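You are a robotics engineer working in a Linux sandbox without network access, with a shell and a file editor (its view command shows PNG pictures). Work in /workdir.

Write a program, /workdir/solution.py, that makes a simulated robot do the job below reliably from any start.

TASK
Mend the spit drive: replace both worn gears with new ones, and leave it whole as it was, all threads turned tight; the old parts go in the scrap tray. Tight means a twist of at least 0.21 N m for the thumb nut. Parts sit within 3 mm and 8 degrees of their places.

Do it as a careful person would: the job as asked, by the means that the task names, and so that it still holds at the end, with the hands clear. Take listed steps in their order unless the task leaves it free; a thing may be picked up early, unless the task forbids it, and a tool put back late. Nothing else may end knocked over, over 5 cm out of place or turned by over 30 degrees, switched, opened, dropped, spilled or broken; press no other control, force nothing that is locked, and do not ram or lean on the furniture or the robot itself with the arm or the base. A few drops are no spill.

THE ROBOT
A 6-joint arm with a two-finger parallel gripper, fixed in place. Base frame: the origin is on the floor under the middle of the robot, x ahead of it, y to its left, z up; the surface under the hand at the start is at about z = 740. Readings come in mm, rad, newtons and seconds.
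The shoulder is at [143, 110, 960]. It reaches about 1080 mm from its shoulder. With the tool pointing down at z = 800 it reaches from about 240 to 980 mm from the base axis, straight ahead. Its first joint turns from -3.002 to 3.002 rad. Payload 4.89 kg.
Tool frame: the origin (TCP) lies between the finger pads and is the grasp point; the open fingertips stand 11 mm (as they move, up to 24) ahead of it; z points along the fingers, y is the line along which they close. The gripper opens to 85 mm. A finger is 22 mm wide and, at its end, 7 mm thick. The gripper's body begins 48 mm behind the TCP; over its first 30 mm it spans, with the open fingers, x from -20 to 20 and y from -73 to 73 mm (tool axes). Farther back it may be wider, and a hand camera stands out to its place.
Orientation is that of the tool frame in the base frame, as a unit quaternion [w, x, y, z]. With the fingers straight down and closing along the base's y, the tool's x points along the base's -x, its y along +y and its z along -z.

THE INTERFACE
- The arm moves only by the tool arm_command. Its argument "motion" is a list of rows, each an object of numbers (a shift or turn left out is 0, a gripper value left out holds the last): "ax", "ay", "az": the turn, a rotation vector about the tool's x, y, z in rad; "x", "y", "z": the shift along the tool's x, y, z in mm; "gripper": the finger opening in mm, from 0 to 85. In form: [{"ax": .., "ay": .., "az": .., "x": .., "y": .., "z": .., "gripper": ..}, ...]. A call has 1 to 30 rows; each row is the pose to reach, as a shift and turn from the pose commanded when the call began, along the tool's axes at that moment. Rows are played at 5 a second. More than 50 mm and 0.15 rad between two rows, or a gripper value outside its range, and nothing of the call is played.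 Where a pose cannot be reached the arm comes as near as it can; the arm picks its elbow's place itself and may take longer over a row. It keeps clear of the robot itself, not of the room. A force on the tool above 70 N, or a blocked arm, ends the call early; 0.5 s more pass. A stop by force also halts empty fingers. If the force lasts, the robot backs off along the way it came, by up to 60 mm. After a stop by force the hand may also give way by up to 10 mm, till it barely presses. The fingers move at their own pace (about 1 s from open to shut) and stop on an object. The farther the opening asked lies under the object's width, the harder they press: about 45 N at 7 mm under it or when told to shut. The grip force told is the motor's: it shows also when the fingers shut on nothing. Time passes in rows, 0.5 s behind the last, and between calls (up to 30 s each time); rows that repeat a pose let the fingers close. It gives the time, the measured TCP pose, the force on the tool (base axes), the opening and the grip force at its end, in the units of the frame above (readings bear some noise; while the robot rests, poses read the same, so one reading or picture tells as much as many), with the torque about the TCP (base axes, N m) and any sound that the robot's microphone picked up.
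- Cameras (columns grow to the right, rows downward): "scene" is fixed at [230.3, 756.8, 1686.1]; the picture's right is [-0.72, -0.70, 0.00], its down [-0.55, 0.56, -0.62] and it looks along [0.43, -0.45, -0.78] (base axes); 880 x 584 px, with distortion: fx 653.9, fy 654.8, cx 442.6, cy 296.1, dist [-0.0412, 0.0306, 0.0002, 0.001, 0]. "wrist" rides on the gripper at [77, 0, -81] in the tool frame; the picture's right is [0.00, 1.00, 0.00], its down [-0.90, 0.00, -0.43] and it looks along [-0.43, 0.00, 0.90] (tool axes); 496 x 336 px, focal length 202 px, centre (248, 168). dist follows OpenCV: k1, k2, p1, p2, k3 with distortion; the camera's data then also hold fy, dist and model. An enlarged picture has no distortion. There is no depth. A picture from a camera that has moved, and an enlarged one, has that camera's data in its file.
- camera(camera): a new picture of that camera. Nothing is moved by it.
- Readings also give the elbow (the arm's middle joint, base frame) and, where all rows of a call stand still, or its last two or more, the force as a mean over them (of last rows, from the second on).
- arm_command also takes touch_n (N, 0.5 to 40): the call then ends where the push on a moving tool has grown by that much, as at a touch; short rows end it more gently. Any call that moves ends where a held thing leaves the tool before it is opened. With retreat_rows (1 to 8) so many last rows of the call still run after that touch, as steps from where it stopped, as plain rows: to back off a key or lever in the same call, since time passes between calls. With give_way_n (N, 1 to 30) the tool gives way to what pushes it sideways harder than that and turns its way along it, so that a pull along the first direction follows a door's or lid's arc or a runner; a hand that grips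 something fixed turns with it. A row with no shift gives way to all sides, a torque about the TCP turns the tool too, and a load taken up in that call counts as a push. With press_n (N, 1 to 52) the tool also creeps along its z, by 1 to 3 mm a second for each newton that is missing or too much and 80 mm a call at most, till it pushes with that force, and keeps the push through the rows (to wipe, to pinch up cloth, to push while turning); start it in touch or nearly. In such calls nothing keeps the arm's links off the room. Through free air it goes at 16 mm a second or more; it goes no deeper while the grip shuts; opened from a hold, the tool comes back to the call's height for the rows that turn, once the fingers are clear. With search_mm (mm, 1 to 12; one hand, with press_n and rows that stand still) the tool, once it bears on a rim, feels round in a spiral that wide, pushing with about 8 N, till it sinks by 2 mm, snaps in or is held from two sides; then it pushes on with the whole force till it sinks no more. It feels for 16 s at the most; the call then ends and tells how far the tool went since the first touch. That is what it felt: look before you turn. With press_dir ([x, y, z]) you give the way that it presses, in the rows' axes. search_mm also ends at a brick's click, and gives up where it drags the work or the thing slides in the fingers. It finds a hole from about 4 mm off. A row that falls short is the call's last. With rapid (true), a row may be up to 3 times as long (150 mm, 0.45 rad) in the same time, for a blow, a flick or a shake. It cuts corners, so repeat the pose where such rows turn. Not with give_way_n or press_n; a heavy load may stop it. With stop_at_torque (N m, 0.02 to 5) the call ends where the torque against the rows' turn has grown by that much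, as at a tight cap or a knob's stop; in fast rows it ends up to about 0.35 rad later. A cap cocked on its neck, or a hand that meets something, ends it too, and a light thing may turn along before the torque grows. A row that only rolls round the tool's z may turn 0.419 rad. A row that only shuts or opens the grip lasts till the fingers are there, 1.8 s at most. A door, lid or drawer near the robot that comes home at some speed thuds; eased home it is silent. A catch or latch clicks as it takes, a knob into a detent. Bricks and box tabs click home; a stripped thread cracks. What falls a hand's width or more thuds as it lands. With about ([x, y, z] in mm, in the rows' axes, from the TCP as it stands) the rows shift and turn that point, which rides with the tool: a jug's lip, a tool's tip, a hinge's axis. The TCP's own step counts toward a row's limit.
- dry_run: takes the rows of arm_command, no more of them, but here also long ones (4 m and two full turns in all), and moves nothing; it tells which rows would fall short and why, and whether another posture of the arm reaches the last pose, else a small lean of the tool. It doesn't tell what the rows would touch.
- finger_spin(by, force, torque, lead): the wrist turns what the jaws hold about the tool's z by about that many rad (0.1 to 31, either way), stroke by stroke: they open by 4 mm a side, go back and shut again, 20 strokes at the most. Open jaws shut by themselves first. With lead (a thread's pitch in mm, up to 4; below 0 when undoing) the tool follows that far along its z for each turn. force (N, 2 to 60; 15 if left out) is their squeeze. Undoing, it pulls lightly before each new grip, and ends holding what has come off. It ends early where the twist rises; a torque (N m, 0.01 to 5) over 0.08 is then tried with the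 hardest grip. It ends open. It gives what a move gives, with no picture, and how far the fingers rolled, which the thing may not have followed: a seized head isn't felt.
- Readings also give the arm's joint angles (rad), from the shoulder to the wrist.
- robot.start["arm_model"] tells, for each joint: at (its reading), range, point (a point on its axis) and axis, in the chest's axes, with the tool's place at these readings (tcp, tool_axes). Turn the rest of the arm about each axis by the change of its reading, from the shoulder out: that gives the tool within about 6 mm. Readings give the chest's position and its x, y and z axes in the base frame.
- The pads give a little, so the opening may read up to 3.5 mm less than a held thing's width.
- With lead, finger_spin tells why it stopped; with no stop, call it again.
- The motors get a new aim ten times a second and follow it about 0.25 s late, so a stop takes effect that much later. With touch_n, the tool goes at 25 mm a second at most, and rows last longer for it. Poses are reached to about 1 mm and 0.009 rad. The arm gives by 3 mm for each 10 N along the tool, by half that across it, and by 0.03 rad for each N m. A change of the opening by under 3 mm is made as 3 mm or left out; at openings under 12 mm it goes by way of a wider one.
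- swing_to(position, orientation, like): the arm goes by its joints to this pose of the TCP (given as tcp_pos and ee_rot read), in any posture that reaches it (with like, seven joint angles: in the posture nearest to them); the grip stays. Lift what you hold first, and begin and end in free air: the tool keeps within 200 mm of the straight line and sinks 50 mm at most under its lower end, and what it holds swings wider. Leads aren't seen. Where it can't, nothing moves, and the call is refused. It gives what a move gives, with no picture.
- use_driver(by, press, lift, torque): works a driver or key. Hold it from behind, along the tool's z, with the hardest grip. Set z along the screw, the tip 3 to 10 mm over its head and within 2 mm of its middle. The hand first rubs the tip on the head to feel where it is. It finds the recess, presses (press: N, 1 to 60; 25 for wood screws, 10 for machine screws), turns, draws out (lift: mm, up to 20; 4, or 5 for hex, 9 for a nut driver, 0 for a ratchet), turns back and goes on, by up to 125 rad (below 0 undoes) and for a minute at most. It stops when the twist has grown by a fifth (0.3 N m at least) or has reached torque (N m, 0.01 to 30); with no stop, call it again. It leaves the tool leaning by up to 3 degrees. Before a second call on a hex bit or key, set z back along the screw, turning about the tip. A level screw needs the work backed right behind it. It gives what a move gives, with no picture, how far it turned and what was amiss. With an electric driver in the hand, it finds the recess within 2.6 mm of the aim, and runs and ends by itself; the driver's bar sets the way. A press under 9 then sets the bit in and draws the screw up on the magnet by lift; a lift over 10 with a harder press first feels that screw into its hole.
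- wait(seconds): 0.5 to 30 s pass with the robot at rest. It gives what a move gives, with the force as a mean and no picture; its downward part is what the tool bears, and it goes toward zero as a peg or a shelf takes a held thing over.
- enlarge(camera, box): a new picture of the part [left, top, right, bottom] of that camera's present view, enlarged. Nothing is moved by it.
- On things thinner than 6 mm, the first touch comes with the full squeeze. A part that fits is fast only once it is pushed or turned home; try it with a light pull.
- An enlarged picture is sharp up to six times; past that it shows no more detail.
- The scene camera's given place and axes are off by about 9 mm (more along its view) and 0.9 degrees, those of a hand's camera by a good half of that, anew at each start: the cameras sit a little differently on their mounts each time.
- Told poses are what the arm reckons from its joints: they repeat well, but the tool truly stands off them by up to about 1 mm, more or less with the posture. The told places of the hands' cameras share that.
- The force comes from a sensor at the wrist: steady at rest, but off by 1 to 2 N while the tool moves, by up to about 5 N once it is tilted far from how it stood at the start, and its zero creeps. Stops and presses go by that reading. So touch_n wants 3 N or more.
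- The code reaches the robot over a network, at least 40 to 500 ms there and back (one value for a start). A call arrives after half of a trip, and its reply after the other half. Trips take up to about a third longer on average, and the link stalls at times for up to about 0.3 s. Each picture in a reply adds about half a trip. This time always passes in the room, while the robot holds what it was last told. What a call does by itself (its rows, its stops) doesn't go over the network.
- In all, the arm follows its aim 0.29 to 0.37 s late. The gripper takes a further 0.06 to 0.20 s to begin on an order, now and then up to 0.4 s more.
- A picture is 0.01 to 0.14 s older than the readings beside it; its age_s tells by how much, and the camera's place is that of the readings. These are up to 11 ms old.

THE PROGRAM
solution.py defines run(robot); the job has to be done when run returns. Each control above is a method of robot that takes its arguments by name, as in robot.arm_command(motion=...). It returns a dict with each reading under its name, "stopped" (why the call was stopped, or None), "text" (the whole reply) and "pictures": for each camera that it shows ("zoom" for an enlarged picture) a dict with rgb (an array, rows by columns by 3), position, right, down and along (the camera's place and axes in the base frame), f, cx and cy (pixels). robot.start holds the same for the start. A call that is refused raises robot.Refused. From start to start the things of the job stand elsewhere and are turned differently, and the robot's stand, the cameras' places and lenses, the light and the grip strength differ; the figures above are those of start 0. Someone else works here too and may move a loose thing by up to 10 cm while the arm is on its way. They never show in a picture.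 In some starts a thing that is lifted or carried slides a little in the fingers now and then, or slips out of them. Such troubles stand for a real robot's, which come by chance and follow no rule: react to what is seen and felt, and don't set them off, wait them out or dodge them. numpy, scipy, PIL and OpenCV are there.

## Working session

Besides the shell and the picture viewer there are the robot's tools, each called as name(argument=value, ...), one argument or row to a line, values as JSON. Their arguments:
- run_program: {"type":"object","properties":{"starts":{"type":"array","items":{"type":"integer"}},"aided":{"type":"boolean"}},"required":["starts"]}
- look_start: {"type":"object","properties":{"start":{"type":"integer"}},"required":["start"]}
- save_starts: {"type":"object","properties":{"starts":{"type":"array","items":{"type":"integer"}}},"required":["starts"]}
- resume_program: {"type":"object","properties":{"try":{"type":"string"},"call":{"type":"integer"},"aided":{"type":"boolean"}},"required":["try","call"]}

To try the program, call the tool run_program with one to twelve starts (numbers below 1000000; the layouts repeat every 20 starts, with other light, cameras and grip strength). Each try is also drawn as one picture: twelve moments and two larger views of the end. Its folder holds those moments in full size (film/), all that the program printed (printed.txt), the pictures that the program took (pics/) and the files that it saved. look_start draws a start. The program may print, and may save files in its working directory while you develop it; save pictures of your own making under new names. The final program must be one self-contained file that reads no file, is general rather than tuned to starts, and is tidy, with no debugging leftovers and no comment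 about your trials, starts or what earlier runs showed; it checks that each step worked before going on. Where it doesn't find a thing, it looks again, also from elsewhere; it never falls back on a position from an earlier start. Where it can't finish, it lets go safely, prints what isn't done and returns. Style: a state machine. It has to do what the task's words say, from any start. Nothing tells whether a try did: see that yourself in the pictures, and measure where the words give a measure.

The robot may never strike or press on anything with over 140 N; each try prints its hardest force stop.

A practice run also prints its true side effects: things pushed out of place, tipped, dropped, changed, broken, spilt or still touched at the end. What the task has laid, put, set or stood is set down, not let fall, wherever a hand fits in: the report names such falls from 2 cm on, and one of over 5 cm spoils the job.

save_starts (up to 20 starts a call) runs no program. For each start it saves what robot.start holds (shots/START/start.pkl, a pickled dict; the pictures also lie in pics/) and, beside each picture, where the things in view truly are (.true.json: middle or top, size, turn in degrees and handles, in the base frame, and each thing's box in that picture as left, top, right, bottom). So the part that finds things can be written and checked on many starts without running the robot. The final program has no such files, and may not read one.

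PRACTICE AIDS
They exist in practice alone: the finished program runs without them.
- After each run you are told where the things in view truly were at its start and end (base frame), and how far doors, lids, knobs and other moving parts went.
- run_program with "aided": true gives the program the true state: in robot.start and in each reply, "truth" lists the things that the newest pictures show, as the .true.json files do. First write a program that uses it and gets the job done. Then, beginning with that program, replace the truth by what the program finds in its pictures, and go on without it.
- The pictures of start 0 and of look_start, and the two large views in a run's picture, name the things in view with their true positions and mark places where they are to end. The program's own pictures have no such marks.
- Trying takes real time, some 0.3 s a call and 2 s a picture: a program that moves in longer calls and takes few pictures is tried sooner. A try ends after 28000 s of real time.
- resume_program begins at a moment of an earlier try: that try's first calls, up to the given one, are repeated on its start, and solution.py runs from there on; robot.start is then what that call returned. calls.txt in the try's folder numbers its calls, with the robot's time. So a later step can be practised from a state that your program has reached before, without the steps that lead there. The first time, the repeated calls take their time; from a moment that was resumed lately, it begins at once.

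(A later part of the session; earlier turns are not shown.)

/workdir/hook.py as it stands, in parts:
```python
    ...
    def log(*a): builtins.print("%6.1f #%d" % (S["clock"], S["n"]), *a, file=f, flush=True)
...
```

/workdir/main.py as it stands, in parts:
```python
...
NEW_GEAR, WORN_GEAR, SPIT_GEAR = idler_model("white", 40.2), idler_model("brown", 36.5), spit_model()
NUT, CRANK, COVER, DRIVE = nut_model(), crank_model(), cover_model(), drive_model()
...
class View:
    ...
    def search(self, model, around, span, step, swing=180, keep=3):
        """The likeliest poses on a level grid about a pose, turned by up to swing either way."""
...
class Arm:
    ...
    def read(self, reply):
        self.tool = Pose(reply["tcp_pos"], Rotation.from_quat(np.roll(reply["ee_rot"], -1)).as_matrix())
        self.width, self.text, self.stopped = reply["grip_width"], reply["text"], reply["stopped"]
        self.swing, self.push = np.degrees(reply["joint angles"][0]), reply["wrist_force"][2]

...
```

```bash
cd /workdir && cat src/g_job.py hook.py exp3.py build.py
```

```text
# ---------------------------------------------------------------------------- the job

class State(Enum):
    FIND_DRIVE = "find the drive"
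    MEASURE_DRIVE = "measure the drive"
    TAKE_STOCK = "find the new gears and the tray"
    PULL_CRANK = "pull the crank"
    UNDO_NUT = "undo the thumb nuts"
    LIFT_COVER = "lift the cover"
    SCRAP_GEAR = "put the worn gears in the tray"
    FIT_GEAR = "fit the new gears"
    FIT_COVER = "put the cover back"
    FIT_NUT = "tighten the thumb nuts"
    FIT_CRANK = "push the crank home"
    CHECK = "check the work"
    DONE = "done"


TRIES = 8               # setbacks that one state may meet before the job is given up
STEPS = 70              # states that may be begun in all


class Job(Worker):
    """The state machine. Each state is a method that gives the next one, and can be begun afresh after a setback."""

    def run(self):
        state, setbacks = State.FIND_DRIVE, 0
        for _ in range(STEPS):
            try:
                for part in self.parts():
                    if part.lost:
                        self.locate(part)
                state, setbacks = getattr(self, state.name.lower())(), 0
            except (Setback, self.robot.Refused) as why:
                print(f"Setback while trying to {state.value}: {why}")
                self.recover()
                setbacks += 1
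            if state is State.DONE or setbacks >= TRIES:
                break
        self.stand_back()
        undone = [part.name for part in self.parts() if not part.done]
        print("The spit drive is mended." if state is State.DONE else
              f"Not done: could not {state.value}. Not in its final place: {', '.join(undone) or 'everything'}.")

    def find_drive(self):
        ahead = at(*self.arm.shoulder[:2], self.table) @ at(450)
        for bearing in (None, -40, 0, 40):
            if bearing is not None:
                self.arm.move(hand_at((at(*self.arm.shoulder[:2], yaw=bearing))((450, 0, self.table + 340)), bearing))
            self.views = [self.eyes.scene()]
            drive = sight_drive(self.views[0], ahead, 1000) or sight_drive(self.eyes.wrist(), ahead, 1000)
            if drive:
                self.set_drive(drive)
                return State.MEASURE_DRIVE
        raise Setback("no picture shows it")

    def measure_drive(self):
        """Calibrates both cameras on the drive, and the table's height by a touch on the cover."""
        overviews = [self.overview(*place) for place in LOOKOUTS[:2]]
        self.eyes.woods["wrist"] = overviews[0].wood
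        drive = sight_drive(overviews[1], self.drive, 60) or sight_drive(overviews[0], self.drive, 60)
        if drive is None:
            raise Setback("the hand's camera does not show it")
        self.set_drive(drive)
        scene, close = self.eyes.scene(), []
        for turn in (80, -80, 0):
            self.arm.move(hand_at(self.drive((SPITS[1], 0, 140)), self.arm.facing + turn))
            close.append(self.eyes.wrist(self.drive((SPITS[1], 0, 45)), 95))
        touch = hand_at(self.drive((PINS[1], 0, NUT_SEAT + fingertip(0))), self.arm.facing)
        self.arm.move(touch.shifted(z=60), touch.shifted(z=14), opening=0)
        if not self.arm.feel(touch.shifted(z=-12), 4, slow=26):
            raise Setback("the fingers did not meet the cover")
        self.table += self.arm.tool.p[2] - touch.p[2]
        self.arm.move(touch.shifted(z=90))
        self.eyes.mounts["wrist"], drive = calibrate(close + overviews, self.drive.at_height(self.table))
        self.set_drive(drive)
        self.align_scene(self.views + [scene])
        self.views += [scene] + overviews
        return State.TAKE_STOCK

    def take_stock(self):
        def fitted(name, model, x, z, yaw=0):
            return Part(name, model, self.drive @ at(x, 0, z, yaw), seat=self.drive @ at(x, 0, z, yaw))

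        for place in (None,) + LOOKOUTS[2:]:
            if place:
                self.views += [self.overview(*place), self.eyes.scene()]
            self.leaflet = self.leaflet or self.sight_leaflet()
            self.tray = self.tray or next(iter(self.on_table(self.views[-2:] if place else self.views, TRAY, 5, 0.55)), None)
            if self.tray and self.leaflet:
                break
        if not self.tray:
            raise Setback("no picture shows the tray")
        self.worn = [fitted("worn gear", WORN_GEAR, x, GEAR_SEAT, 15) for x in PINS]
        self.nuts = [fitted("thumb nut", NUT, x, NUT_SEAT) for x in STUDS]
        self.cover = fitted("cover", COVER, 0, COVER_SEAT)
        self.crank = fitted("crank", CRANK, CRANK_SHAFT, CRANK_SEAT)
        for view in self.views:
            seen = sightings(view, CRANK, self.crank.pose, 3, 1.5, keep=1)
            if view.tool and seen and seen[0].good(0.4):
                self.crank.pose = self.crank.seat = at(*self.crank.seat.p, seen[0].pose.yaw)
        self.new = [Part("new gear", NEW_GEAR, pose, off=True) for pose in self.on_table(self.views, NEW_GEAR, 3, 0.5)[:2]]
        while len(self.new) < 2:
            gear = Part("new gear", NEW_GEAR, self.front, off=True)
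            self.hunt(gear)
            self.new.append(gear)
        self.new.sort(key=lambda gear: apart(gear.pose, self.drive))
        return State.PULL_CRANK

    def pull_crank(self):
        crank = self.crank
        self.locate(crank)
        if self.mounted(crank):
            if not crank.off:
                crank.seat = at(*crank.seat.p, crank.pose.yaw)
            self.grasp(crank)
            self.lift(crank, 45)
            self.park(crank)
        return State.UNDO_NUT

    def undo_nut(self):
        nut = next(nut for nut in self.nuts if not nut.aside)
        self.locate(nut)
        if self.mounted(nut):
            if not nut.off:
                nut.seat = nut.pose
            self.unscrew(nut)
            self.lift(nut, 28)
            self.park(nut)
        nut.aside = True
        return State.LIFT_COVER if all(nut.aside for nut in self.nuts) else State.UNDO_NUT

    def lift_cover(self):
        self.locate(self.cover)
        if self.mounted(self.cover):
            self.grasp(self.cover)
            self.lift(self.cover, 40)
            self.park(self.cover)
        return State.SCRAP_GEAR

    def scrap_gear(self):
        gear = next(gear for gear in self.worn if not gear.done)
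        self.locate(gear)
        if not self.in_tray(gear):
            square = None
            if not gear.off:
                gear.seat = gear.pose
                square = self.arm.facing + wrap(gear.pose.yaw - self.drive.yaw - 15, 30) - 7.5
            self.grasp(gear, self.plan_grip(gear, square))
            self.lift(gear, 66 if self.mounted(gear) else 30)
            self.put_in_tray(gear)
        gear.done = True
        return State.CHECK if self.cover.done else State.FIT_GEAR

    def fit_gear(self):
        gear, pin = next((new, worn.seat) for new, worn in zip(self.new, self.worn) if not new.done)
        gear.seat = pin
        if not self.seated(gear):
            phase = self.meshing_phase(pin)
            self.locate(gear)
            self.fetch(gear)
            self.insert(gear, at(*pin.p, phase), 58, force=12)
            self.let_go(gear)
        self.confirm_seated(gear)
        gear.done = True
        return State.FIT_COVER if all(gear.done for gear in self.new) else State.SCRAP_GEAR

    def fit_cover(self):
        cover = self.cover
        self.locate(cover)
        if not self.seated(cover):
            self.fetch(cover)
            self.insert(cover, cover.seat, 40, force=12)
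            self.let_go(cover)
            self.confirm_seated(cover)
        cover.done = True
        return State.FIT_NUT

    def fit_nut(self):
        nut = next(nut for nut in self.nuts if not nut.done)
        self.locate(nut)
        if not self.mounted(nut):
            self.fetch(nut)
            self.insert(nut, nut.seat.shifted(z=THREAD_START - NUT_SEAT), 28, force=8, short=4)
            nut.pose, self.held = nut.seat, None
        self.screw_on(nut)
        self.confirm_seated(nut)
        nut.done = True
        return State.FIT_CRANK if all(nut.done for nut in self.nuts) else State.FIT_NUT

    def fit_crank(self):
        crank = self.crank
        self.locate(crank)
        if not self.mounted(crank) or abs(wrap(crank.pose.yaw - crank.seat.yaw)) > 5:
            self.fetch(crank)
            self.insert(crank, crank.seat, 30, force=12, short=4)
            self.let_go(crank)
        self.press_home(crank)
        self.confirm_seated(crank)
        crank.done = True
        return State.CHECK

    def check(self):
        self.sight_tray()
        for gear in self.worn:
            seen = self.inspect(gear, 20) or self.examine(gear, gear.pose(WORN_GEAR.middle))
            gear.lost, gear.done = not seen, seen and self.in_tray(gear)
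        return State.DONE if all(gear.done for gear in self.worn) else State.SCRAP_GEAR


def run(robot):
    Job(robot).run()


# ======================= development logging =======================
def _install():
    import time, traceback, builtins, pickle
    np.set_printoptions(precision=1, suppress=True, linewidth=200)
    G = globals()
    f = open("log.txt", "w")
    S = {"clock": 0, "truth": [], "job": None, "n": 0, "depth": 0}
    def log(*a): builtins.print("%6.1f #%d" % (S["clock"], S["n"]), *a, file=f, flush=True)
    G["log"] = log; G["_S"] = S
    def say(*a): log("PRINT", *a); builtins.print("%.0f" % S["clock"], *a)
    G["print"] = say
    def fmt(P):
        if P is None: return "None"
        j = S["job"]; L = j.drive.inverse() @ P if j and j.drive else P
        return "%s y%.1f t%.1f" % (L.p, L.yaw, L.tilt)
    G["fmt"] = fmt
    class Spy:
        def __init__(s, r): s.r = r; s.start = r.start; s.Refused = r.Refused
        def __getattr__(s, name):
            def call(**k):
                r = getattr(s.r, name)(**k); S["n"] += 1
                S["clock"] = r.get("clock", S["clock"])
                if r.get("truth"): S["truth"] = r["truth"]
                if "tcp_pos" in r:
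                    extra = [l[:110] for l in r["text"].split("\n") if not l.startswith(("clock", "tcp_pos", "ee_rot", "wrist_force", "moment", "grip_", "joint", "elbow", "chest", "mean", "stops so"))]
                    j = S["job"]; P = Pose(r["tcp_pos"], Rotation.from_quat(np.roll(r["ee_rot"], -1)).as_matrix())
                    if name != "camera":
                        log("   .", name[:6], len(k.get("motion", [])), {a: b for a, b in k.items() if a != "motion"} or "", fmt(P @ DOWN), "F", r["wrist_force"], "Mz", r["moment"][2], "w", r["grip_width"], extra or "")
                return r
            return call
    def dump(j, name):
        strip = lambda o, *ks: {k: v for k, v in vars(o).items() if k not in ks}
        flat = lambda x: {"__": type(x).__name__, **{k: flat(v) for k, v in vars(x).items() if k != "model"}} if isinstance(x, (Pose, Part)) else [flat(v) for v in x] if isinstance(x, list) else {k: flat(v) for k, v in x.items()} if isinstance(x, dict) else x
        pickle.dump(flat({"state": name, "job": strip(j, "robot", "arm", "eyes", "views", "blocked", "chance"), "arm": strip(j.arm, "robot"), "eyes": strip(j.eyes, "robot", "arm")}), open("state_%03d.pkl" % S["n"], "wb"))
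    def wrapm(cls, name, show=None):
        old = getattr(cls, name)
        def new(self, *a, **k):
            d = [x.name if isinstance(x, Part) else fmt(x) if isinstance(x, Pose) else x for x in a if not isinstance(x, (list, View, Model, np.ndarray))]
            t = time.process_time()
            if not show: log(name.upper(), *d)
            if name.upper() in State.__members__: dump(self, name)
            r = old(self, *a, **k)
            if show: log(name.upper(), *d, "->", show(self, a, r), "cpu %.1f" % (time.process_time() - t))
            return r
        setattr(cls, name, new)
    names = {"new gear": "idler gear", "cover": "drive cover", "crank": "hand crank"}
    def true(part, P):
        c = [t for t in S["truth"] if t["name"] == names.get(part.name, part.name) and "centre" in t]
        if not c: return ""
        t = min(c, key=lambda t: np.linalg.norm(np.array(t["centre"][:2]) - P.p[:2]))
        return "| true " + fmt(at(*t["centre"][:2], t["foot_top_z"][0], t["yaw"])) + " tilt %s" % t["tilt"]
    for n in [s.name.lower() for s in State if s is not State.DONE] + "hunt park insert unscrew screw_on press_home recover turn_spit grasp set_upright".split():
        if hasattr(Job, n): wrapm(Job, n)
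    wrapm(Job, "inspect", lambda j, a, r: "%s %s %s" % (r, fmt(a[0].pose), true(a[0], a[0].pose)))
    wrapm(Job, "sight_held", lambda j, a, r: "%s rel %s %s" % (fmt(j.arm.tool @ a[0].grip), a[0].grip.p, true(a[0], j.arm.tool @ a[0].grip)))
    wrapm(Job, "examine", lambda j, a, r: "at %s %s %s %s" % (j.drive.inverse()(a[1]), r, fmt(a[0].pose), true(a[0], a[0].pose)))
    wrapm(Job, "spots", lambda j, a, r: [j.drive.inverse()(p) for p in r])
    def euler(j, T): return Rotation.from_matrix((j.front.inverse() @ T @ DOWN).R).as_euler("ZYX", degrees=True) * (1, -1, 1) - (90, 0, 0)
    wrapm(Job, "plan_rescue", lambda j, a, r: "%s w %s euler %s room %.1f" % (fmt(r[0] @ DOWN), r[1], euler(j, r[0]), j.room(r[0], r[1] + TIGHT_PLAY, j.obstacles(a[0], True) + [j.table_top()], True)))
    olda = G["fit_anyhow"]
    def anyhow(*a):
        r = olda(*a); log("      anyhow fit %.2f shown %.2f" % (r.fit, r.shown), fmt(r.pose)); return r
    G["fit_anyhow"] = anyhow
    oldd = G["distinct"]
    def dist(*a):
        r = oldd(*a); log("      guesses", [(round(float(s.fit), 2), round(float(s.pose.tilt))) for s in r]); return r
    G["distinct"] = dist
    wrapm(Job, "meshing_phase", lambda j, a, r: r - j.drive.yaw)
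    wrapm(Job, "free_spot", lambda j, a, r: fmt(r))
    wrapm(Job, "sight_leaflet", lambda j, a, r: fmt(r))
    wrapm(Job, "sight_tray", lambda j, a, r: fmt(j.tray))
    wrapm(Job, "on_table", lambda j, a, r: [fmt(p) for p in r])
    wrapm(Job, "align_scene", lambda j, a, r: "drive %s %.2f table %.2f mount %s slack %s" % (j.drive.p, j.drive.yaw, j.table, j.eyes.mounts["wrist"].p, j.eyes.slack))
    olds = G["sightings"]
    def sight(view, model, around, span, *a, **k):
        r = olds(view, model, around, span, *a, **k)
        if span < 25: log("      fits", [(round(float(s.fit), 2), round(float(s.shown), 2)) for s in r])
        return r
    G["sightings"] = sight
    return Spy, S, log


def run(robot):
    import traceback, pickle
    Spy, S, log = _install()
    job = S["job"] = Job(Spy(robot))
    try:
        job.run()
        if "extra" in globals(): extra(job)
    except Exception:
        print(traceback.format_exc()[-900:])


def _exp():
    import random
    def exercise(j, part, kind):
        try:
            j.locate(part); j.fetch(part)
            if kind == "lean":
                P = hand_at(j.front((random.uniform(-100, 100), -190, random.uniform(80, 110) + 40 * (part is j.crank))), j.arm.facing + random.uniform(-60, 60), -random.uniform(35, 60))
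            elif kind == "drive":
                P = hand_at(j.drive((random.uniform(-150, 100), random.uniform(-60, 20), 111)), j.arm.facing)
            j.travel(P)
            log("DROP", part.name, kind, fmt(j.arm.aim @ part.grip))
            j.arm.grip(part.width + 10); j.arm.grip(0)
            raise Setback("injected slip")
        except Setback as e:
            log("X", e); j.recover()
        for _ in range(3):
            try:
                j.locate(part); print("recovered", part.name, kind); return
            except Setback as e:
                print("X2", e); j.recover()
    old = Job.pull_crank
    def go(j):
        random.seed(int(abs(j.drive.p[0]) * 100))
        old(j)
        exercise(j, j.crank, "drive")
        exercise(j, j.new[0], "lean")
        exercise(j, j.crank, "lean")
        return State.DONE
    Job.pull_crank = go
_exp()
import sys,glob
src=''.join(open(f).read() for f in sorted(glob.glob('/workdir/src/[a-g]_*.py')))
open('/workdir/main.py','w').write(src)
if len(sys.argv)>1:
    extra=''.join(open(f).read() for f in sys.argv[1:] if f!='final')
    open('/workdir/solution.py','w').write(src+extra)
```

```bash
cd /workdir && cat offcal.py t10.py t7.py drops.py t9.py rp.py ed.py; ls runs | tail -30
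```

```text
from rp import *
import pickle,os
def state(d,k=-1): return pickle.load(open(sorted(glob.glob(d+'/state_*.pkl'))[k],'rb'))
def P_(x): return Pose(x['p'],x['R'])
def cal(d,level=True):
    f=d+'/offcal.pkl'
    if level and os.path.exists(f):
        m,dr,wood,slack=pickle.load(open(f,'rb')); return Pose(*m),Pose(*dr),wood,slack
    st=state(d); drive=P_(st['job']['drive']); slack=st['eyes']['slack']
    pics=sorted(p[:-4] for p in glob.glob(d+'/pics/*.png'))
    ov=[p for p in pics[2:] if p.endswith('wrist')][:2]; cl=[p for p in pics if p.endswith('zoom')][:3]
    wood=wview(ov[0]).wood
    views=[W(p,85,Pose(),wood,slack) for p in cl+ov]
    m,dr=calibrate(views,drive.level() if level else drive)
    fit=[round(float(refine([v],DRIVE,dr,(1e-3,0,0,0,0,0),1).fit),2) for v in views]
    print(d[-9:],'level' if level else 'tilt %.1f'%drive.tilt,'drive',dr.p,'%.2f'%dr.yaw,'mount',m.p,np.degrees(Rotation.from_matrix(m.R).as_rotvec()),fit)
    if level: pickle.dump(((m.p,m.R),(dr.p,dr.R),wood,slack),open(f,'wb'))
    return m,dr,wood,slack
def W(path,width,mount,wood,slack):
    p=pic(path); p['position']=np.array(p['position'])+slack; tool=told_pose(p)@CAMERA_SEAT.inverse()
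    v=View(p,mount,wood,finger_solids(tool,width)); v.tool=tool; v.rgb=p['rgb']; return v
if __name__=='__main__':
    for d in sorted(glob.glob('runs/019_start*')):
        cal(d,False); cal(d)
from offcal import *
d='runs/020_start16'; m,dr,wood,slack=cal(d)
vs=[W(d+'/pics/%s_zoom'%k,85,m,wood,slack) for k in ('082','085')]
pt=dr((-53.5,-238.6,10)); model=CRANK
g=distinct(model,[refine(vs[:1],model,p,LOOSE,3.5) for p in vs[0].search_attitudes(model,pt,25)],6)
for x in g: print('%.2f'%x.fit,pf(dr.inverse()@x.pose),model.lowest(x.pose)-dr.p[2])
guess=g[0].pose; ray=unit(guess(model.middle)-vs[0].camera.p)
print([ (k,round(judge(vs[1:],model,guess.shifted(*k*ray),1.2).fit,2)) for k in range(-36,37,3)])
s=model.turned(guess,turn_between(guess.R@model.nearest_rest(guess)[0],UP)); s=s.shifted(*ray*(dr.p[2]-model.lowest(s))/ray[2])
print('settled',pf(dr.inverse()@s)); r=refine(vs,model,s,LOOSE,3); print(r.fit,pf(dr.inverse()@r.pose),model.lowest(r.pose)-dr.p[2])
t=dr@at(-59,-229,3.3,15.1,roll=16); r2=refine(vs,model,t,LOOSE,3); print(r2.fit,pf(dr.inverse()@r2.pose),model.lowest(r2.pose)-dr.p[2])
cv2.imwrite('m.png',np.vstack([np.hstack([draw(v,model,p,2) for v in vs]) for p in (s,r2.pose)]))
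from offcal import *
from drops import drops
import sys,time
rng=np.random.default_rng(int(sys.argv[2]) if len(sys.argv)>2 else 0)
M={'cran':CRANK,'nut0':NUT,'nut1':NUT,'gear':NEW_GEAR}; ims=[]; keep={}
for d in drops():
    if not d['tag'].startswith(sys.argv[1]): continue
    if (d['start'],d['tag']) in [(1,'nut0'),(1,'nut1'),(16,'nut1'),(17,'nut0'),(17,'nut1'),(18,'nut1')]: continue
    m,dr,wood,slack=cal(d['dir']); model=M[d['tag'][:4]]
    vs=[W(p,85,m,wood,slack) for p in d['pics'][2:]]
    t=time.time(); pt=np.array(d['C'])+rng.uniform(-8,8,3)
    g=vs[0].search_attitudes(model,pt,25); t1=time.time()-t
    f=distinct(model,[refine(vs[:1],model,p,LOOSE,3.5) for p in g],6)
    b=fit_anyhow(vs,model,[x.pose for x in f],dr.p[2])
    print(d['start'],d['tag'],'true',d['tilt'],'| one: %.0f fit %.2f'%(f[0].pose.tilt,f[0].fit),'| two: %.0f fit %.2f w %.2f low %.1f'%(b.pose.tilt,b.fit,b.worth,model.lowest(b.pose)-dr.p[2]),'up',b.pose.R[2].round(2).tolist(),'t %.1f %.1f'%(t1,time.time()-t),flush=True)
    ims.append(draw(vs[1],model,b.pose,1)); keep[d['start'],d['tag']]=(b.pose.p,b.pose.R)
pickle.dump(keep,open('poses_%s.pkl'%sys.argv[1],'wb'))
while len(ims)%4: ims.append(ims[0]*0)
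cv2.imwrite('m.png',np.vstack([np.hstack([cv2.resize(x,(496,336)) for x in ims[i:i+4]]) for i in range(0,len(ims),4)]))
import glob,re,os,json
def drops(run='019'):
    out=[]
    for d in sorted(glob.glob('/workdir/runs/%s_start*'%run)):
        pics=sorted(p[:-4] for p in glob.glob(d+'/pics/*.png'))
        L=[l for l in open(d+'/log.txt') if ' DROP ' in l]
        sc=[i for i,p in enumerate(pics) if p.endswith('scene') and i+2<len(pics) and pics[i-1].endswith('wrist') and pics[i+1].endswith('zoom') and pics[i+2].endswith('zoom')]
        sc=sc[-len(L):]
        for l,i in zip(L,sc):
            C=json.loads(l.split(' C ')[1]); tilt=int(re.search(r'tilt (\d+)',l).group(1))
            out.append(dict(dir=d,start=int(d.split('start')[1]),tag=l.split(' DROP ')[1].split()[0],C=C,tilt=tilt,pics=pics[i-1:i+3]))
    return out
if __name__=='__main__':
    import sys
    from mont import mont
    D=[d for d in drops() if d['tag'].startswith(sys.argv[1])]
    print([(d['start'],d['tag'],d['tilt']) for d in D])
    mont([d['pics'][int(k)]+'.png' for d in D for k in sys.argv[2]],'m.png',int(sys.argv[3]),int(sys.argv[4]))
from offcal import *
import time,sys
start=pickle.load(open(sorted(glob.glob('shots/*/start.pkl'))[0],'rb'))
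class R:
    def __init__(s,k): s.start=pickle.load(open('shots/%d/start.pkl'%k,'rb'))
    def dry_run(s,motion): return {'text':'every row is in reach'}
def bench(d):
    k=int(d.split('start')[1]); st=state(d)['job']; m,dr,wood,slack=cal(d)
    b=Worker(R(k)); b.table=dr.p[2]; b.set_drive(dr)
    b.leaflet=P_(st['leaflet']).level().at_height(b.table); b.tray=P_(st['tray']['pose'] if 'pose' in st['tray'] else st['tray']).level().at_height(b.table)
    f=lambda n,mo,x,z,y=0: Part(n,mo,b.drive@at(x,0,z,y),seat=b.drive@at(x,0,z,y))
    b.cover=f('cover',COVER,0,COVER_SEAT); b.crank=f('crank',CRANK,CRANK_SHAFT,CRANK_SEAT,15); b.nuts=[f('nut',NUT,x,NUT_SEAT) for x in STUDS]
    b.new=[Part('new gear',NEW_GEAR,b.resting(NEW_GEAR,P_(g['pose'])),off=True) for g in st['new']]
    b.bare=lambda *a:True
    return b
def chain(b,part):
    for _ in range(4):
        if b.stands(part): print('    stands',pf(b.drive.inverse()@part.pose)); return
        t=time.time(); tool,w=b.plan_rescue(part); t=time.time()-t
        part.grip,part.width=tool.inverse()@part.pose,w
        room=b.room(tool,w+TIGHT_PLAY,b.obstacles(part,True)+[b.table_top()],True)
        c,re,att=b.plan_rest(part,part.grip,w); t2=time.time(); pose=b.free_spot(part); t2=time.time()-t2; T=pose@part.grip.inverse()
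        e=lambda T:Rotation.from_matrix((b.front.inverse()@T@DOWN).R).as_euler('ZYX',degrees=True)*(1,-1,1)-(90,0,0)
        rest=part.model.nearest_rest(pose)[0]; off=angle_between(rest,pose.R[2])
        mid=[m for m,ww,_ in part.model.holds if ww==w][0]
        print('    tilt %.0f w %.0f pick %s pad %s room %.1f -> place %s tilt %.0f off %.0f gap %.1f regrips %d cost %.0f at %s t %.1f %.1f'%(part.pose.tilt,w,e(tool),(part.grip(mid)-(0,0,fingertip(w)))[[0,2]],room,e(T),pose.tilt,off,b.table-T(hand_points(w+PLAY))[:,2].min(),re,c,b.front.inverse()(pose.p)[:2],t,t2))
        s=part.model.turned(pose,turn_between(pose.R@rest,UP)); part.pose=s.shifted(z=b.table-part.model.lowest(s))
if __name__=='__main__':
  for kind in sys.argv[1:]:
    for (k,tag),(p,Rm) in pickle.load(open('poses_%s.pkl'%kind,'rb')).items():
        b=bench('runs/019_start%d'%k); part={'crank':b.crank,'nut':b.nuts[1],'gear':b.new[0]}[kind]
        if kind!='crank': b.crank.lost=True
        part.pose,part.off=Pose(p,Rm),True
        for g in b.new: g.lost=g is not part
        if part.model.lowest(part.pose)<b.table+2: part.pose=part.pose.shifted(z=b.table-part.model.lowest(part.pose))
        if part.pose.tilt>5: print(k,tag,pf(b.drive.inverse()@part.pose)); chain(b,part)
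from main import *
import json,glob
from PIL import Image
from ortho import draw
np.set_printoptions(precision=1,suppress=True,linewidth=200)
def pic(path):
    p=json.load(open(path+'.json')); p['rgb']=np.array(Image.open(path+'.png').convert('RGB')); return p
def wview(path,width=85,mount=Pose(),wood=None):
    p=pic(path); tool=told_pose(p)@CAMERA_SEAT.inverse()
    v=View(p,mount,wood,finger_solids(tool,width)); v.tool=tool; v.rgb=p['rgb']; return v
def sview(path,mount=Pose(),wood=None):
    p=pic(path); v=View(p,mount,wood); v.rgb=p['rgb']; return v
def pf(P): return '%s y%.1f t%.1f'%(P.p,P.yaw,P.tilt)
def sub(p,a,b,n=1):
    s=open(p).read(); assert s.count(a)>=1,(p,a); open(p,'w').write(s.replace(a,b) if n==0 else s.replace(a,b,n))
def between(p,a,b,new):
    s=open(p).read(); i=s.index(a); j=s.index(b,i); open(p,'w').write(s[:i]+new+s[j:])
G,P,V,A,J=['/workdir/src/%s.py'%n for n in 'a_geo b_parts c_view d_arm e_job'.split()]
B,K,J=['/workdir/src/%s.py'%n for n in 'e_bench f_worker g_job'.split()]
016_start3
016_start7
016_start9
017_start14
017_start15
017_start16
018_start1
018_start10
018_start11
018_start12
018_start13
018_start14
018_start15
018_start2
018_start3
018_start6
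018_start7
018_start9
019_start1
019_start10
019_start11
019_start16
019_start17
019_start18
019_start19
019_start9
020_start15
020_start16
020_start18
020_start19
```

```bash
cd /workdir && grep -h "EXAMINE" runs/020_start1*/log.txt | cut -c1-230 | head -70; grep -c . runs/020_start16/calls.txt; head -30 runs/020_start16/calls.txt; ls runs/020_start16/pics | head -20; ls runs/020_start16
```

```text
  71.2 #22 EXAMINE new gear -> at [-319.5   89.6   10. ] True [-320.1   88.7    0.1] y-26.3 t0.4 | true [-320.7   88.5    1.1] y-85.9 t0.0 tilt 0 cpu 4.6
 128.2 #51 EXAMINE crank -> at [273.6 -48.2  12.4] False [ 86.1 -43.   84.4] y0.0 t0.1 | true [ 31.7 -90.8  -2.9] y13.1 t0.0 tilt 90 cpu 12.1
 133.2 #53 EXAMINE crank -> at [ -96.8 -141.5   26.7] False [ 86.1 -43.   84.4] y0.0 t0.1 | true [ 31.7 -90.8  -2.9] y13.1 t0.0 tilt 90 cpu 9.2
 159.8 #57 EXAMINE crank -> at [356.1 -43.6  14. ] False [ 86.1 -43.   84.4] y0.0 t0.1 | true [ 31.7 -90.8  -2.9] y13.1 t0.0 tilt 90 cpu 12.4
 168.7 #61 EXAMINE crank -> at [-651.3   23.6   10. ] False [ 86.1 -43.   84.4] y0.0 t0.1 | true [ 31.7 -90.8  -2.9] y13.1 t0.0 tilt 90 cpu 10.6
 180.8 #63 EXAMINE crank -> at [-641.1  -76.3   10. ] False [ 86.1 -43.   84.4] y0.0 t0.1 | true [ 31.7 -90.8  -2.9] y13.1 t0.0 tilt 90 cpu 10.9
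 192.9 #65 EXAMINE crank -> at [-631.  -131.3   10. ] False [ 86.1 -43.   84.4] y0.0 t0.1 | true [ 31.7 -90.8  -2.9] y13.1 t0.0 tilt 90 cpu 10.3
 212.1 #69 EXAMINE crank -> at [620.  -8.  10.] False [ 86.1 -43.   84.4] y0.0 t0.1 | true [ 31.7 -90.8  -2.9] y13.1 t0.0 tilt 90 cpu 6.6
 230.7 #73 EXAMINE crank -> at [619.8  67.   10. ] False [ 86.1 -43.   84.4] y0.0 t0.1 | true [ 31.7 -90.8  -2.9] y13.1 t0.0 tilt 90 cpu 9.1
 240.8 #77 EXAMINE crank -> at [-340.6 -405.2   10. ] False [ 86.1 -43.   84.4] y0.0 t0.1 | true [ 31.7 -90.8  -2.9] y13.1 t0.0 tilt 90 cpu 10.9
 270.4 #81 EXAMINE crank -> at [ 274.4 -398.8   10. ] False [ 86.1 -43.   84.4] y0.0 t0.1 | true [ 31.7 -90.8  -2.9] y13.1 t0.0 tilt 90 cpu 12.6
 277.4 #83 EXAMINE crank -> at [  24.4 -399.4   10. ] False [ 86.1 -43.   84.4] y0.0 t0.1 | true [ 31.7 -90.8  -2.9] y13.1 t0.0 tilt 90 cpu 11.0
 308.7 #89 EXAMINE crank -> at [-651.  -200.8   10. ] False [ 86.1 -43.   84.4] y0.0 t0.1 | true [ 31.7 -90.8  -2.9] y13.1 t0.0 tilt 90 cpu 12.1
 327.6 #93 EXAMINE crank -> at [-706. -201.   10.] False [ 86.1 -43.   84.4] y0.0 t0.1 | true [ 31.7 -90.8  -2.9] y13.1 t0.0 tilt 90 cpu 12.4
 332.6 #95 EXAMINE crank -> at [-651.5   44.2   10. ] False [ 86.1 -43.   84.4] y0.0 t0.1 | true [ 31.7 -90.8  -2.9] y13.1 t0.0 tilt 90 cpu 11.1
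 353.3 #100 EXAMINE crank -> at [ 655.  -194.2   10. ] False [ 86.1 -43.   84.4] y0.0 t0.1 | true [ 31.7 -90.8  -2.9] y13.1 t0.0 tilt 90 cpu 8.7
 363.4 #102 EXAMINE crank -> at [ 649.9 -139.3   10. ] False [ 86.1 -43.   84.4] y0.0 t0.1 | true [ 31.7 -90.8  -2.9] y13.1 t0.0 tilt 90 cpu 8.3
 373.8 #104 EXAMINE crank -> at [649.5  50.7  10. ] False [ 86.1 -43.   84.4] y0.0 t0.1 | true [ 31.7 -90.8  -2.9] y13.1 t0.0 tilt 90 cpu 8.2
 404.2 #110 EXAMINE crank -> at [246.2 -51.1  39.4] False [ 86.1 -43.   84.4] y0.0 t0.1 | true [ 31.7 -90.8  -2.9] y13.1 t0.0 tilt 90 cpu 12.3
 423.4 #114 EXAMINE crank -> at [311.3  -7.4  13.9] False [ 86.1 -43.   84.4] y0.0 t0.1 | true [ 31.7 -90.8  -2.9] y13.1 t0.0 tilt 90 cpu 12.6
 446.1 #122 EXAMINE crank -> at [273.5 -48.6  12.4] False [ 86.1 -43.   84.4] y0.0 t0.1 | true [ 31.7 -90.8  -2.9] y13.1 t0.0 tilt 90 cpu 12.6
 464.2 #126 EXAMINE crank -> at [351.  -44.   14.1] False [ 86.1 -43.   84.4] y0.0 t0.1 | true [ 31.7 -90.8  -2.9] y13.1 t0.0 tilt 90 cpu 11.4
 469.2 #128 EXAMINE crank -> at [ -97.  -141.9   26.7] False [ 86.1 -43.   84.4] y0.0 t0.1 | true [ 31.7 -90.8  -2.9] y13.1 t0.0 tilt 90 cpu 9.4
 498.6 #134 EXAMINE crank -> at [-650.3   24.2   10. ] False [ 86.1 -43.   84.4] y0.0 t0.1 | true [ 31.7 -90.8  -2.9] y13.1 t0.0 tilt 90 cpu 13.2
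 503.6 #136 EXAMINE crank -> at [-640.1  -85.8   10. ] False [ 86.1 -43.   84.4] y0.0 t0.1 | true [ 31.7 -90.8  -2.9] y13.1 t0.0 tilt 90 cpu 11.2
 516.3 #138 EXAMINE crank -> at [-635.2  -30.8   10. ] False [ 86.1 -43.   84.4] y0.0 t0.1 | true [ 31.7 -90.8  -2.9] y13.1 t0.0 tilt 90 cpu 9.9
 534.8 #142 EXAMINE crank -> at [619.7  -8.7  10. ] False [ 86.1 -43.   84.4] y0.0 t0.1 | true [ 31.7 -90.8  -2.9] y13.1 t0.0 tilt 90 cpu 5.4
 551.8 #146 EXAMINE crank -> at [619.5  61.3  10. ] False [ 86.1 -43.   84.4] y0.0 t0.1 | true [ 31.7 -90.8  -2.9] y13.1 t0.0 tilt 90 cpu 8.4
 574.4 #152 EXAMINE crank -> at [ -75.9 -403.    10. ] False [ 86.1 -43.   84.4] y0.0 t0.1 | true [ 31.7 -90.8  -2.9] y13.1 t0.0 tilt 90 cpu 11.9
 593.6 #156 EXAMINE crank -> at [  19.1 -402.8   10. ] False [ 86.1 -43.   84.4] y0.0 t0.1 | true [ 31.7 -90.8  -2.9] y13.1 t0.0 tilt 90 cpu 12.7
 611.8 #160 EXAMINE crank -> at [-130.9 -403.1   10. ] False [ 86.1 -43.   84.4] y0.0 t0.1 | true [ 31.7 -90.8  -2.9] y13.1 t0.0 tilt 90 cpu 11.6
 619.6 #164 EXAMINE crank -> at [-650.5 -200.4   10. ] False [ 86.1 -43.   84.4] y0.0 t0.1 | true [ 31.7 -90.8  -2.9] y13.1 t0.0 tilt 90 cpu 10.6
 645.5 #168 EXAMINE crank -> at [-705.5 -200.6   10. ] False [ 86.1 -43.   84.4] y0.0 t0.1 | true [ 31.7 -90.8  -2.9] y13.1 t0.0 tilt 90 cpu 12.5
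 650.6 #170 EXAMINE crank -> at [-651.    44.6   10. ] False [ 86.1 -43.   84.4] y0.0 t0.1 | true [ 31.7 -90.8  -2.9] y13.1 t0.0 tilt 90 cpu 11.0
 671.1 #175 EXAMINE crank -> at [ 655.  -194.8   10. ] False [ 86.1 -43.   84.4] y0.0 t0.1 | true [ 31.7 -90.8  -2.9] y13.1 t0.0 tilt 90 cpu 8.2
 680.8 #177 EXAMINE crank -> at [ 649.9 -139.8   10. ] False [ 86.1 -43.   84.4] y0.0 t0.1 | true [ 31.7 -90.8  -2.9] y13.1 t0.0 tilt 90 cpu 7.3
 690.4 #179 EXAMINE crank -> at [649.5  50.2  10. ] False [ 86.1 -43.   84.4] y0.0 t0.1 | true [ 31.7 -90.8  -2.9] y13.1 t0.0 tilt 90 cpu 8.1
 706.7 #183 EXAMINE crank -> at [248.2 -48.7  39. ] False [ 86.1 -43.   84.4] y0.0 t0.1 | true [ 31.7 -90.8  -2.9] y13.1 t0.0 tilt 90 cpu 9.0
 729.6 #187 EXAMINE crank -> at [313.7  -5.   13.9] False [ 86.1 -43.   84.4] y0.0 t0.1 | true [ 31.7 -90.8  -2.9] y13.1 t0.0 tilt 90 cpu 11.0
 751.6 #195 EXAMINE crank -> at [273.2 -47.4  12.4] False [ 86.1 -43.   84.4] y0.0 t0.1 | true [ 31.7 -90.8  -2.9] y13.1 t0.0 tilt 90 cpu 11.5
 756.4 #197 EXAMINE crank -> at [ -97.2 -145.3   26.7] False [ 86.1 -43.   84.4] y0.0 t0.1 | true [ 31.7 -90.8  -2.9] y13.1 t0.0 tilt 90 cpu 8.9
 768.8 #199 EXAMINE crank -> at [350.7 -47.7  14.1] False [ 86.1 -43.   84.4] y0.0 t0.1 | true [ 31.7 -90.8  -2.9] y13.1 t0.0 tilt 90 cpu 8.8
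 785.0 #203 EXAMINE crank -> at [-650.6   24.    10. ] False [ 86.1 -43.   84.4] y0.0 t0.1 | true [ 31.7 -90.8  -2.9] y13.1 t0.0 tilt 90 cpu 9.9
 796.5 #205 EXAMINE crank -> at [-640.4  -85.9   10. ] False [ 86.1 -43.   84.4] y0.0 t0.1 | true [ 31.7 -90.8  -2.9] y13.1 t0.0 tilt 90 cpu 9.3
 807.2 #207 EXAMINE crank -> at [-635.5  -30.9   10. ] False [ 86.1 -43.   84.4] y0.0 t0.1 | true [ 31.7 -90.8  -2.9] y13.1 t0.0 tilt 90 cpu 9.4
 825.2 #211 EXAMINE crank -> at [619.9  -6.   10. ] False [ 86.1 -43.   84.4] y0.0 t0.1 | true [ 31.7 -90.8  -2.9] y13.1 t0.0 tilt 90 cpu 6.4
 843.2 #215 EXAMINE crank -> at [619.8  49.   10. ] False [ 86.1 -43.   84.4] y0.0 t0.1 | true [ 31.7 -90.8  -2.9] y13.1 t0.0 tilt 90 cpu 8.5
 867.3 #221 EXAMINE crank -> at [ 275.1 -405.5   10. ] False [ 86.1 -43.   84.4] y0.0 t0.1 | true [ 31.7 -90.8  -2.9] y13.1 t0.0 tilt 90 cpu 12.5
 884.3 #225 EXAMINE crank -> at [ 140.1 -405.8   10. ] False [ 86.1 -43.   84.4] y0.0 t0.1 | true [ 31.7 -90.8  -2.9] y13.1 t0.0 tilt 90 cpu 8.1
 900.3 #229 EXAMINE crank -> at [ 220.1 -405.6   10. ] False [ 86.1 -43.   84.4] y0.0 t0.1 | true [ 31.7 -90.8  -2.9] y13.1 t0.0 tilt 90 cpu 9.4
 919.5 #235 EXAMINE crank -> at [-648.9 -200.3   10. ] False [ 86.1 -43.   84.4] y0.0 t0.1 | true [ 31.7 -90.8  -2.9] y13.1 t0.0 tilt 90 cpu 9.2
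 924.2 #237 EXAMINE crank -> at [-649.5   49.7   10. ] False [ 86.1 -43.   84.4] y0.0 t0.1 | true [ 31.7 -90.8  -2.9] y13.1 t0.0 tilt 90 cpu 9.6
 937.0 #239 EXAMINE crank -> at [-713.9 -200.5   10. ] False [ 86.1 -43.   84.4] y0.0 t0.1 | true [ 31.7 -90.8  -2.9] y13.1 t0.0 tilt 90 cpu 10.0
 957.8 #244 EXAMINE crank -> at [ 654.3 -199.6   10. ] False [ 86.1 -43.   84.4] y0.0 t0.1 | true [ 31.7 -90.8  -2.9] y13.1 t0.0 tilt 90 cpu 7.5
 967.7 #246 EXAMINE crank -> at [ 649.1 -144.6   10. ] False [ 86.1 -43.   84.4] y0.0 t0.1 | true [ 31.7 -90.8  -2.9] y13.1 t0.0 tilt 90 cpu 6.3
 976.1 #248 EXAMINE crank -> at [648.7  50.4  10. ] False [ 86.1 -43.   84.4] y0.0 t0.1 | true [ 31.7 -90.8  -2.9] y13.1 t0.0 tilt 90 cpu 8.1
1007.0 #254 EXAMINE crank -> at [310.4  -2.6  13.9] False [ 86.1 -43.   84.4] y0.0 t0.1 | true [ 31.7 -90.8  -2.9] y13.1 t0.0 tilt 90 cpu 11.9
1041.0 #273 EXAMINE new gear -> at [-117.8 -213.6   12. ] True [-117.9 -214.7    0.1] y-72.9 t0.2 | true [-118.1 -215.1    1.1] y-72.9 t0.0 tilt 0 cpu 4.3
1063.0 #281 EXAMINE crank -> at [274.7 -48.2  12.4] False [ 86.1 -43.   84.4] y0.0 t0.1 | true [ 31.7 -90.8  -2.9] y13.1 t0.0 tilt 90 cpu 10.1
1078.1 #285 EXAMINE crank -> at [355.  -19.7  16. ] False [ 86.1 -43.   84.4] y0.0 t0.1 | true [ 31.7 -90.8  -2.9] y13.1 t0.0 tilt 90 cpu 8.7
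1094.8 #289 EXAMINE crank -> at [ 11.5 -78.2  10. ] False [ 86.1 -43.   84.4] y0.0 t0.1 | true [ 31.7 -90.8  -2.9] y13.1 t0.0 tilt 90 cpu 9.4
1113.6 #295 EXAMINE crank -> at [-649.6   23.8   10. ] False [ 86.1 -43.   84.4] y0.0 t0.1 | true [ 31.7 -90.8  -2.9] y13.1 t0.0 tilt 90 cpu 10.3
1118.1 #297 EXAMINE crank -> at [-639.4  -91.2   10. ] False [ 86.1 -43.   84.4] y0.0 t0.1 | true [ 31.7 -90.8  -2.9] y13.1 t0.0 tilt 90 cpu 8.6
1128.2 #299 EXAMINE crank -> at [-634.5  -36.2   10. ] False [ 86.1 -43.   84.4] y0.0 t0.1 | true [ 31.7 -90.8  -2.9] y13.1 t0.0 tilt 90 cpu 7.0
1143.7 #303 EXAMINE crank -> at [618.6  -9.4  10. ] False [ 86.1 -43.   84.4] y0.0 t0.1 | true [ 31.7 -90.8  -2.9] y13.1 t0.0 tilt 90 cpu 6.2
1162.1 #307 EXAMINE crank -> at [618.4  60.6  10. ] False [ 86.1 -43.   84.4] y0.0 t0.1 | true [ 31.7 -90.8  -2.9] y13.1 t0.0 tilt 90 cpu 8.0
1184.9 #313 EXAMINE crank -> at [ 274.8 -399.9   10. ] False [ 86.1 -43.   84.4] y0.0 t0.1 | true [ 31.7 -90.8  -2.9] y13.1 t0.0 tilt 90 cpu 11.5
1191.8 #315 EXAMINE crank -> at [  39.8 -400.5   10. ] False [ 86.1 -43.   84.4] y0.0 t0.1 | true [ 31.7 -90.8  -2.9] y13.1 t0.0 tilt 90 cpu 9.2
1216.0 #319 EXAMINE crank -> at [ 154.8 -400.2   10. ] False [ 86.1 -43.   84.4] y0.0 t0.1 | true [ 31.7 -90.8  -2.9] y13.1 t0.0 tilt 90 cpu 11.7
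1237.8 #325 EXAMINE crank -> at [-646.2 -201.1   10. ] False [ 86.1 -43.   84.4] y0.0 t0.1 | true [ 31.7 -90.8  -2.9] y13.1 t0.0 tilt 90 cpu 10.6
443
1 0.1 s camera
2 7.7 s arm_command
3 7.8 s camera
4 11.4 s arm_command
5 11.4 s camera
6 12.8 s camera
7 16.1 s arm_command
8 16.2 s enlarge
9 21.4 s arm_command
10 22.3 s arm_command
11 22.4 s enlarge
12 25.6 s arm_command
13 25.6 s enlarge
14 27.6 s arm_command
15 31.0 s arm_command
16 32.5 s arm_command
17 63.9 s arm_command
18 64.0 s enlarge
19 66.0 s arm_command
20 67.8 s arm_command
21 69.3 s arm_command
22 71.6 s arm_command
23 71.8 s dry_run
24 72.1 s dry_run
25 74.7 s arm_command
26 77.9 s arm_command
27 79.2 s arm_command
28 80.8 s arm_command
29 81.9 s arm_command
30 82.0 s enlarge
000_scene.json
000_scene.png
000_wrist.json
000_wrist.png
001_scene.json
001_scene.png
004_wrist.json
004_wrist.png
006_wrist.json
006_wrist.png
007_scene.json
007_scene.png
009_zoom.json
009_zoom.png
013_zoom.json
013_zoom.png
015_zoom.json
015_zoom.png
022_zoom.json
022_zoom.png
calls.txt
film
film.png
log.txt
offcal.pkl
pics
printed.txt
solution.py
state_000.pkl
state_001.pkl
state_016.pkl
```

```bash
cd /workdir && cat > cases.py <<'EOF'
from offcal import *
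import re
def picmap(d):
    """call number -> picture path"""
    calls=[l.split() for l in open(d+'/calls.txt')]
    ns=[int(c[0]) for c in calls if c[-1] in('camera','enlarge')]
    pics=[p[:-4] for p in sorted(glob.glob(d+'/pics/*.png'),key=lambda p:int(os.path.basename(p).split('_')[0])) if not os.path.basename(p).startswith('000')]
    return dict(zip(ns,pics))
MODEL={'crank':CRANK,'new gear':NEW_GEAR,'worn gear':WORN_GEAR,'thumb nut':NUT,'cover':COVER}
vec=lambda s:np.array([float(x) for x in s.split()])
def exams(runs):
    out=[]
    for d in sorted(sum((glob.glob('runs/%s_start*'%r) for r in runs),[])):
        pm=picmap(d); L=open(d+'/log.txt').read().split('\n')
        for i,l in enumerate(L):
            m=re.search(r'#(\d+) EXAMINE (.*?) -> at \[(.*?)\] (\w+) \[(.*?)\] y(\S+) t(\S+) \| true \[(.*?)\] y(\S+) t\S+ tilt (\d+)',l)
            if not m: continue
            n=int(m[1]); pt=vec(m[3]); tr=vec(m[8])
            if np.linalg.norm(pt[:2]-tr[:2])<45 and 'anyhow' in L[i-1]:
                ks=sorted(k for k in pm if k<=n)[-2:]
                out.append(dict(dir=d,n=n,name=m[2],pics=[pm[k] for k in ks],pt=pt,true=tr,yaw=float(m[9]),tilt=int(m[10]),got=m[4]))
    return out
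def spotcases(runs):
    out=[]
    for d in sorted(sum((glob.glob('runs/%s_start*'%r) for r in runs),[])):
        pm=picmap(d); L=open(d+'/log.txt').read().split('\n')
        for i,l in enumerate(L):
            m=re.search(r'#(\d+) SPOTS (.*?) ->',l)
            if m:
                t=next((re.search(r'true \[(.*?)\] y(\S+) t\S+ tilt (\d+)',x) for x in L[i:] if 'EXAMINE' in x and 'true' in x),None)
                first=[x for x in L[:i] if 'HUNT' in x or 'SPOTS' in x][-1]
                if t: out.append(dict(dir=d,n=int(m[1]),name=m[2],pic=pm[int(m[1])],true=vec(t[1]),tilt=int(t[3]),first='HUNT' in first))
    return out
if __name__=='__main__':
    for c in exams(['020']): print(c['dir'][-7:],c['n'],c['name'],c['pt'],c['true'],c['tilt'],c['got'],[p[-8:] for p in c['pics']])
    print([(c['dir'][-2:],c['n'],c['name'],c['tilt']) for c in spotcases(['020']) if c['first']])
EOF
python3 build.py && python3 cases.py
```

```text
start15 22 new gear [-319.5   89.6   10. ] [-320.7   88.5    1.1] 0 True ['025_zoom', '028_zoom']
start15 273 new gear [-117.8 -213.6   12. ] [-118.1 -215.1    1.1] 0 True ['316_zoom', '318_zoom']
start15 289 crank [ 11.5 -78.2  10. ] [ 31.7 -90.8  -2.9] 90 False ['333_zoom', '335_zoom']
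start15 366 crank [ 10.  -76.7  10. ] [ 31.7 -90.8  -2.9] 90 True ['415_zoom', '417_zoom']
start15 389 crank [   4.3 -240.5   10. ] [   8.  -258.8  -10.9] 16 True ['438_zoom', '441_zoom']
start16 45 crank [ -85.3 -149.    32.8] [ -65.1 -156.7   -3.4] 90 True ['053_zoom', '056_zoom']
start16 69 crank [ -53.5 -238.6   10. ] [ -51.  -256.7  -11.4] 16 False ['082_zoom', '085_zoom']
start16 145 crank [ -53.6 -239.4   10. ] [ -51.  -256.7  -11.4] 16 True ['173_zoom', '176_zoom']
start16 164 new gear [ -78.6 -204.8   12. ] [ -79.1 -204.8    0.6] 0 True ['194_zoom', '196_zoom']
start16 185 crank [ -18.2 -279.2   10. ] [ -13.  -296.7  -11.4] 16 True ['216_zoom', '218_zoom']
start18 22 new gear [-188.7   61.1   12. ] [-189.1   60.8    0.6] 0 True ['025_zoom', '028_zoom']
start18 49 crank [ 177.8 -147.2   10. ] [ 184.9 -162.1  -11.4] 16 True ['060_zoom', '063_zoom']
start18 68 new gear [ 104.9 -208.9   12. ] [ 104.9 -209.1    0.6] 0 True ['083_zoom', '086_zoom']
start18 78 crank [ 175.6 -146.    10. ] [ 184.9 -162.1  -11.4] 16 True ['095_zoom', '098_zoom']
start19 55 crank [-63.3 -49.8  19.1] [-52.6 -76.7  -9.2] 50 False ['067_zoom', '070_zoom']
start19 110 crank [-60.7 -49.7  16.9] [-52.6 -76.7  -9.2] 50 True ['133_zoom', '136_zoom']
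start19 179 crank [-194.8 -135.1   10. ] [-196.6 -155.7   -3.2] 90 True ['208_zoom', '211_zoom']
start19 211 crank [-235.  -260.8   10. ] [-232.6 -278.7  -11.2] 16 True ['243_zoom', '245_zoom']
start19 221 new gear [-153.7 -189.5   12. ] [-154.6 -190.7    0.8] 0 True ['253_zoom', '255_zoom']
start19 238 new gear [ -11.9 -209.    10. ] [ -10.6 -215.7  -12.2] 131 True ['271_zoom', '273_zoom']
start19 256 new gear [ -40.9 -311.4   10. ] [ -40.6 -322.7   -4.2] 90 True ['290_zoom', '292_zoom']
start19 274 new gear [ -39.3 -335.7   12. ] [ -39.6 -336.7    0.8] 0 True ['309_zoom', '311_zoom']
start19 297 crank [ -17.6 -247.1   10. ] [  -5.6 -263.7   -3.2] 90 True ['334_zoom', '336_zoom']
start19 322 crank [ -20.  -100.6   10. ] [ -15.6 -118.7  -11.2] 16 True ['360_zoom', '362_zoom']
[('15', 18, 'new gear', 0), ('15', 47, 'crank', 90), ('15', 118, 'crank', 90), ('15', 191, 'crank', 90), ('15', 269, 'new gear', 0), ('15', 277, 'crank', 90), ('15', 356, 'crank', 90), ('15', 385, 'crank', 16), ('16', 41, 'crank', 90), ('16', 65, 'crank', 16), ('16', 141, 'crank', 16), ('16', 160, 'new gear', 0), ('16', 181, 'crank', 16), ('16', 198, 'crank', 90), ('16', 278, 'crank', 90), ('16', 362, 'crank', 90), ('18', 18, 'new gear', 0), ('18', 45, 'crank', 16), ('18', 64, 'new gear', 0), ('18', 74, 'crank', 16), ('18', 91, 'crank', 90), ('18', 169, 'crank', 90), ('18', 239, 'crank', 90), ('19', 41, 'crank', 50), ('19', 96, 'crank', 50), ('19', 165, 'crank', 90), ('19', 201, 'crank', 16), ('19', 217, 'new gear', 0), ('19', 234, 'new gear', 131), ('19', 252, 'new gear', 90), ('19', 270, 'new gear', 0), ('19', 289, 'crank', 90), ('19', 318, 'crank', 16)]
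```

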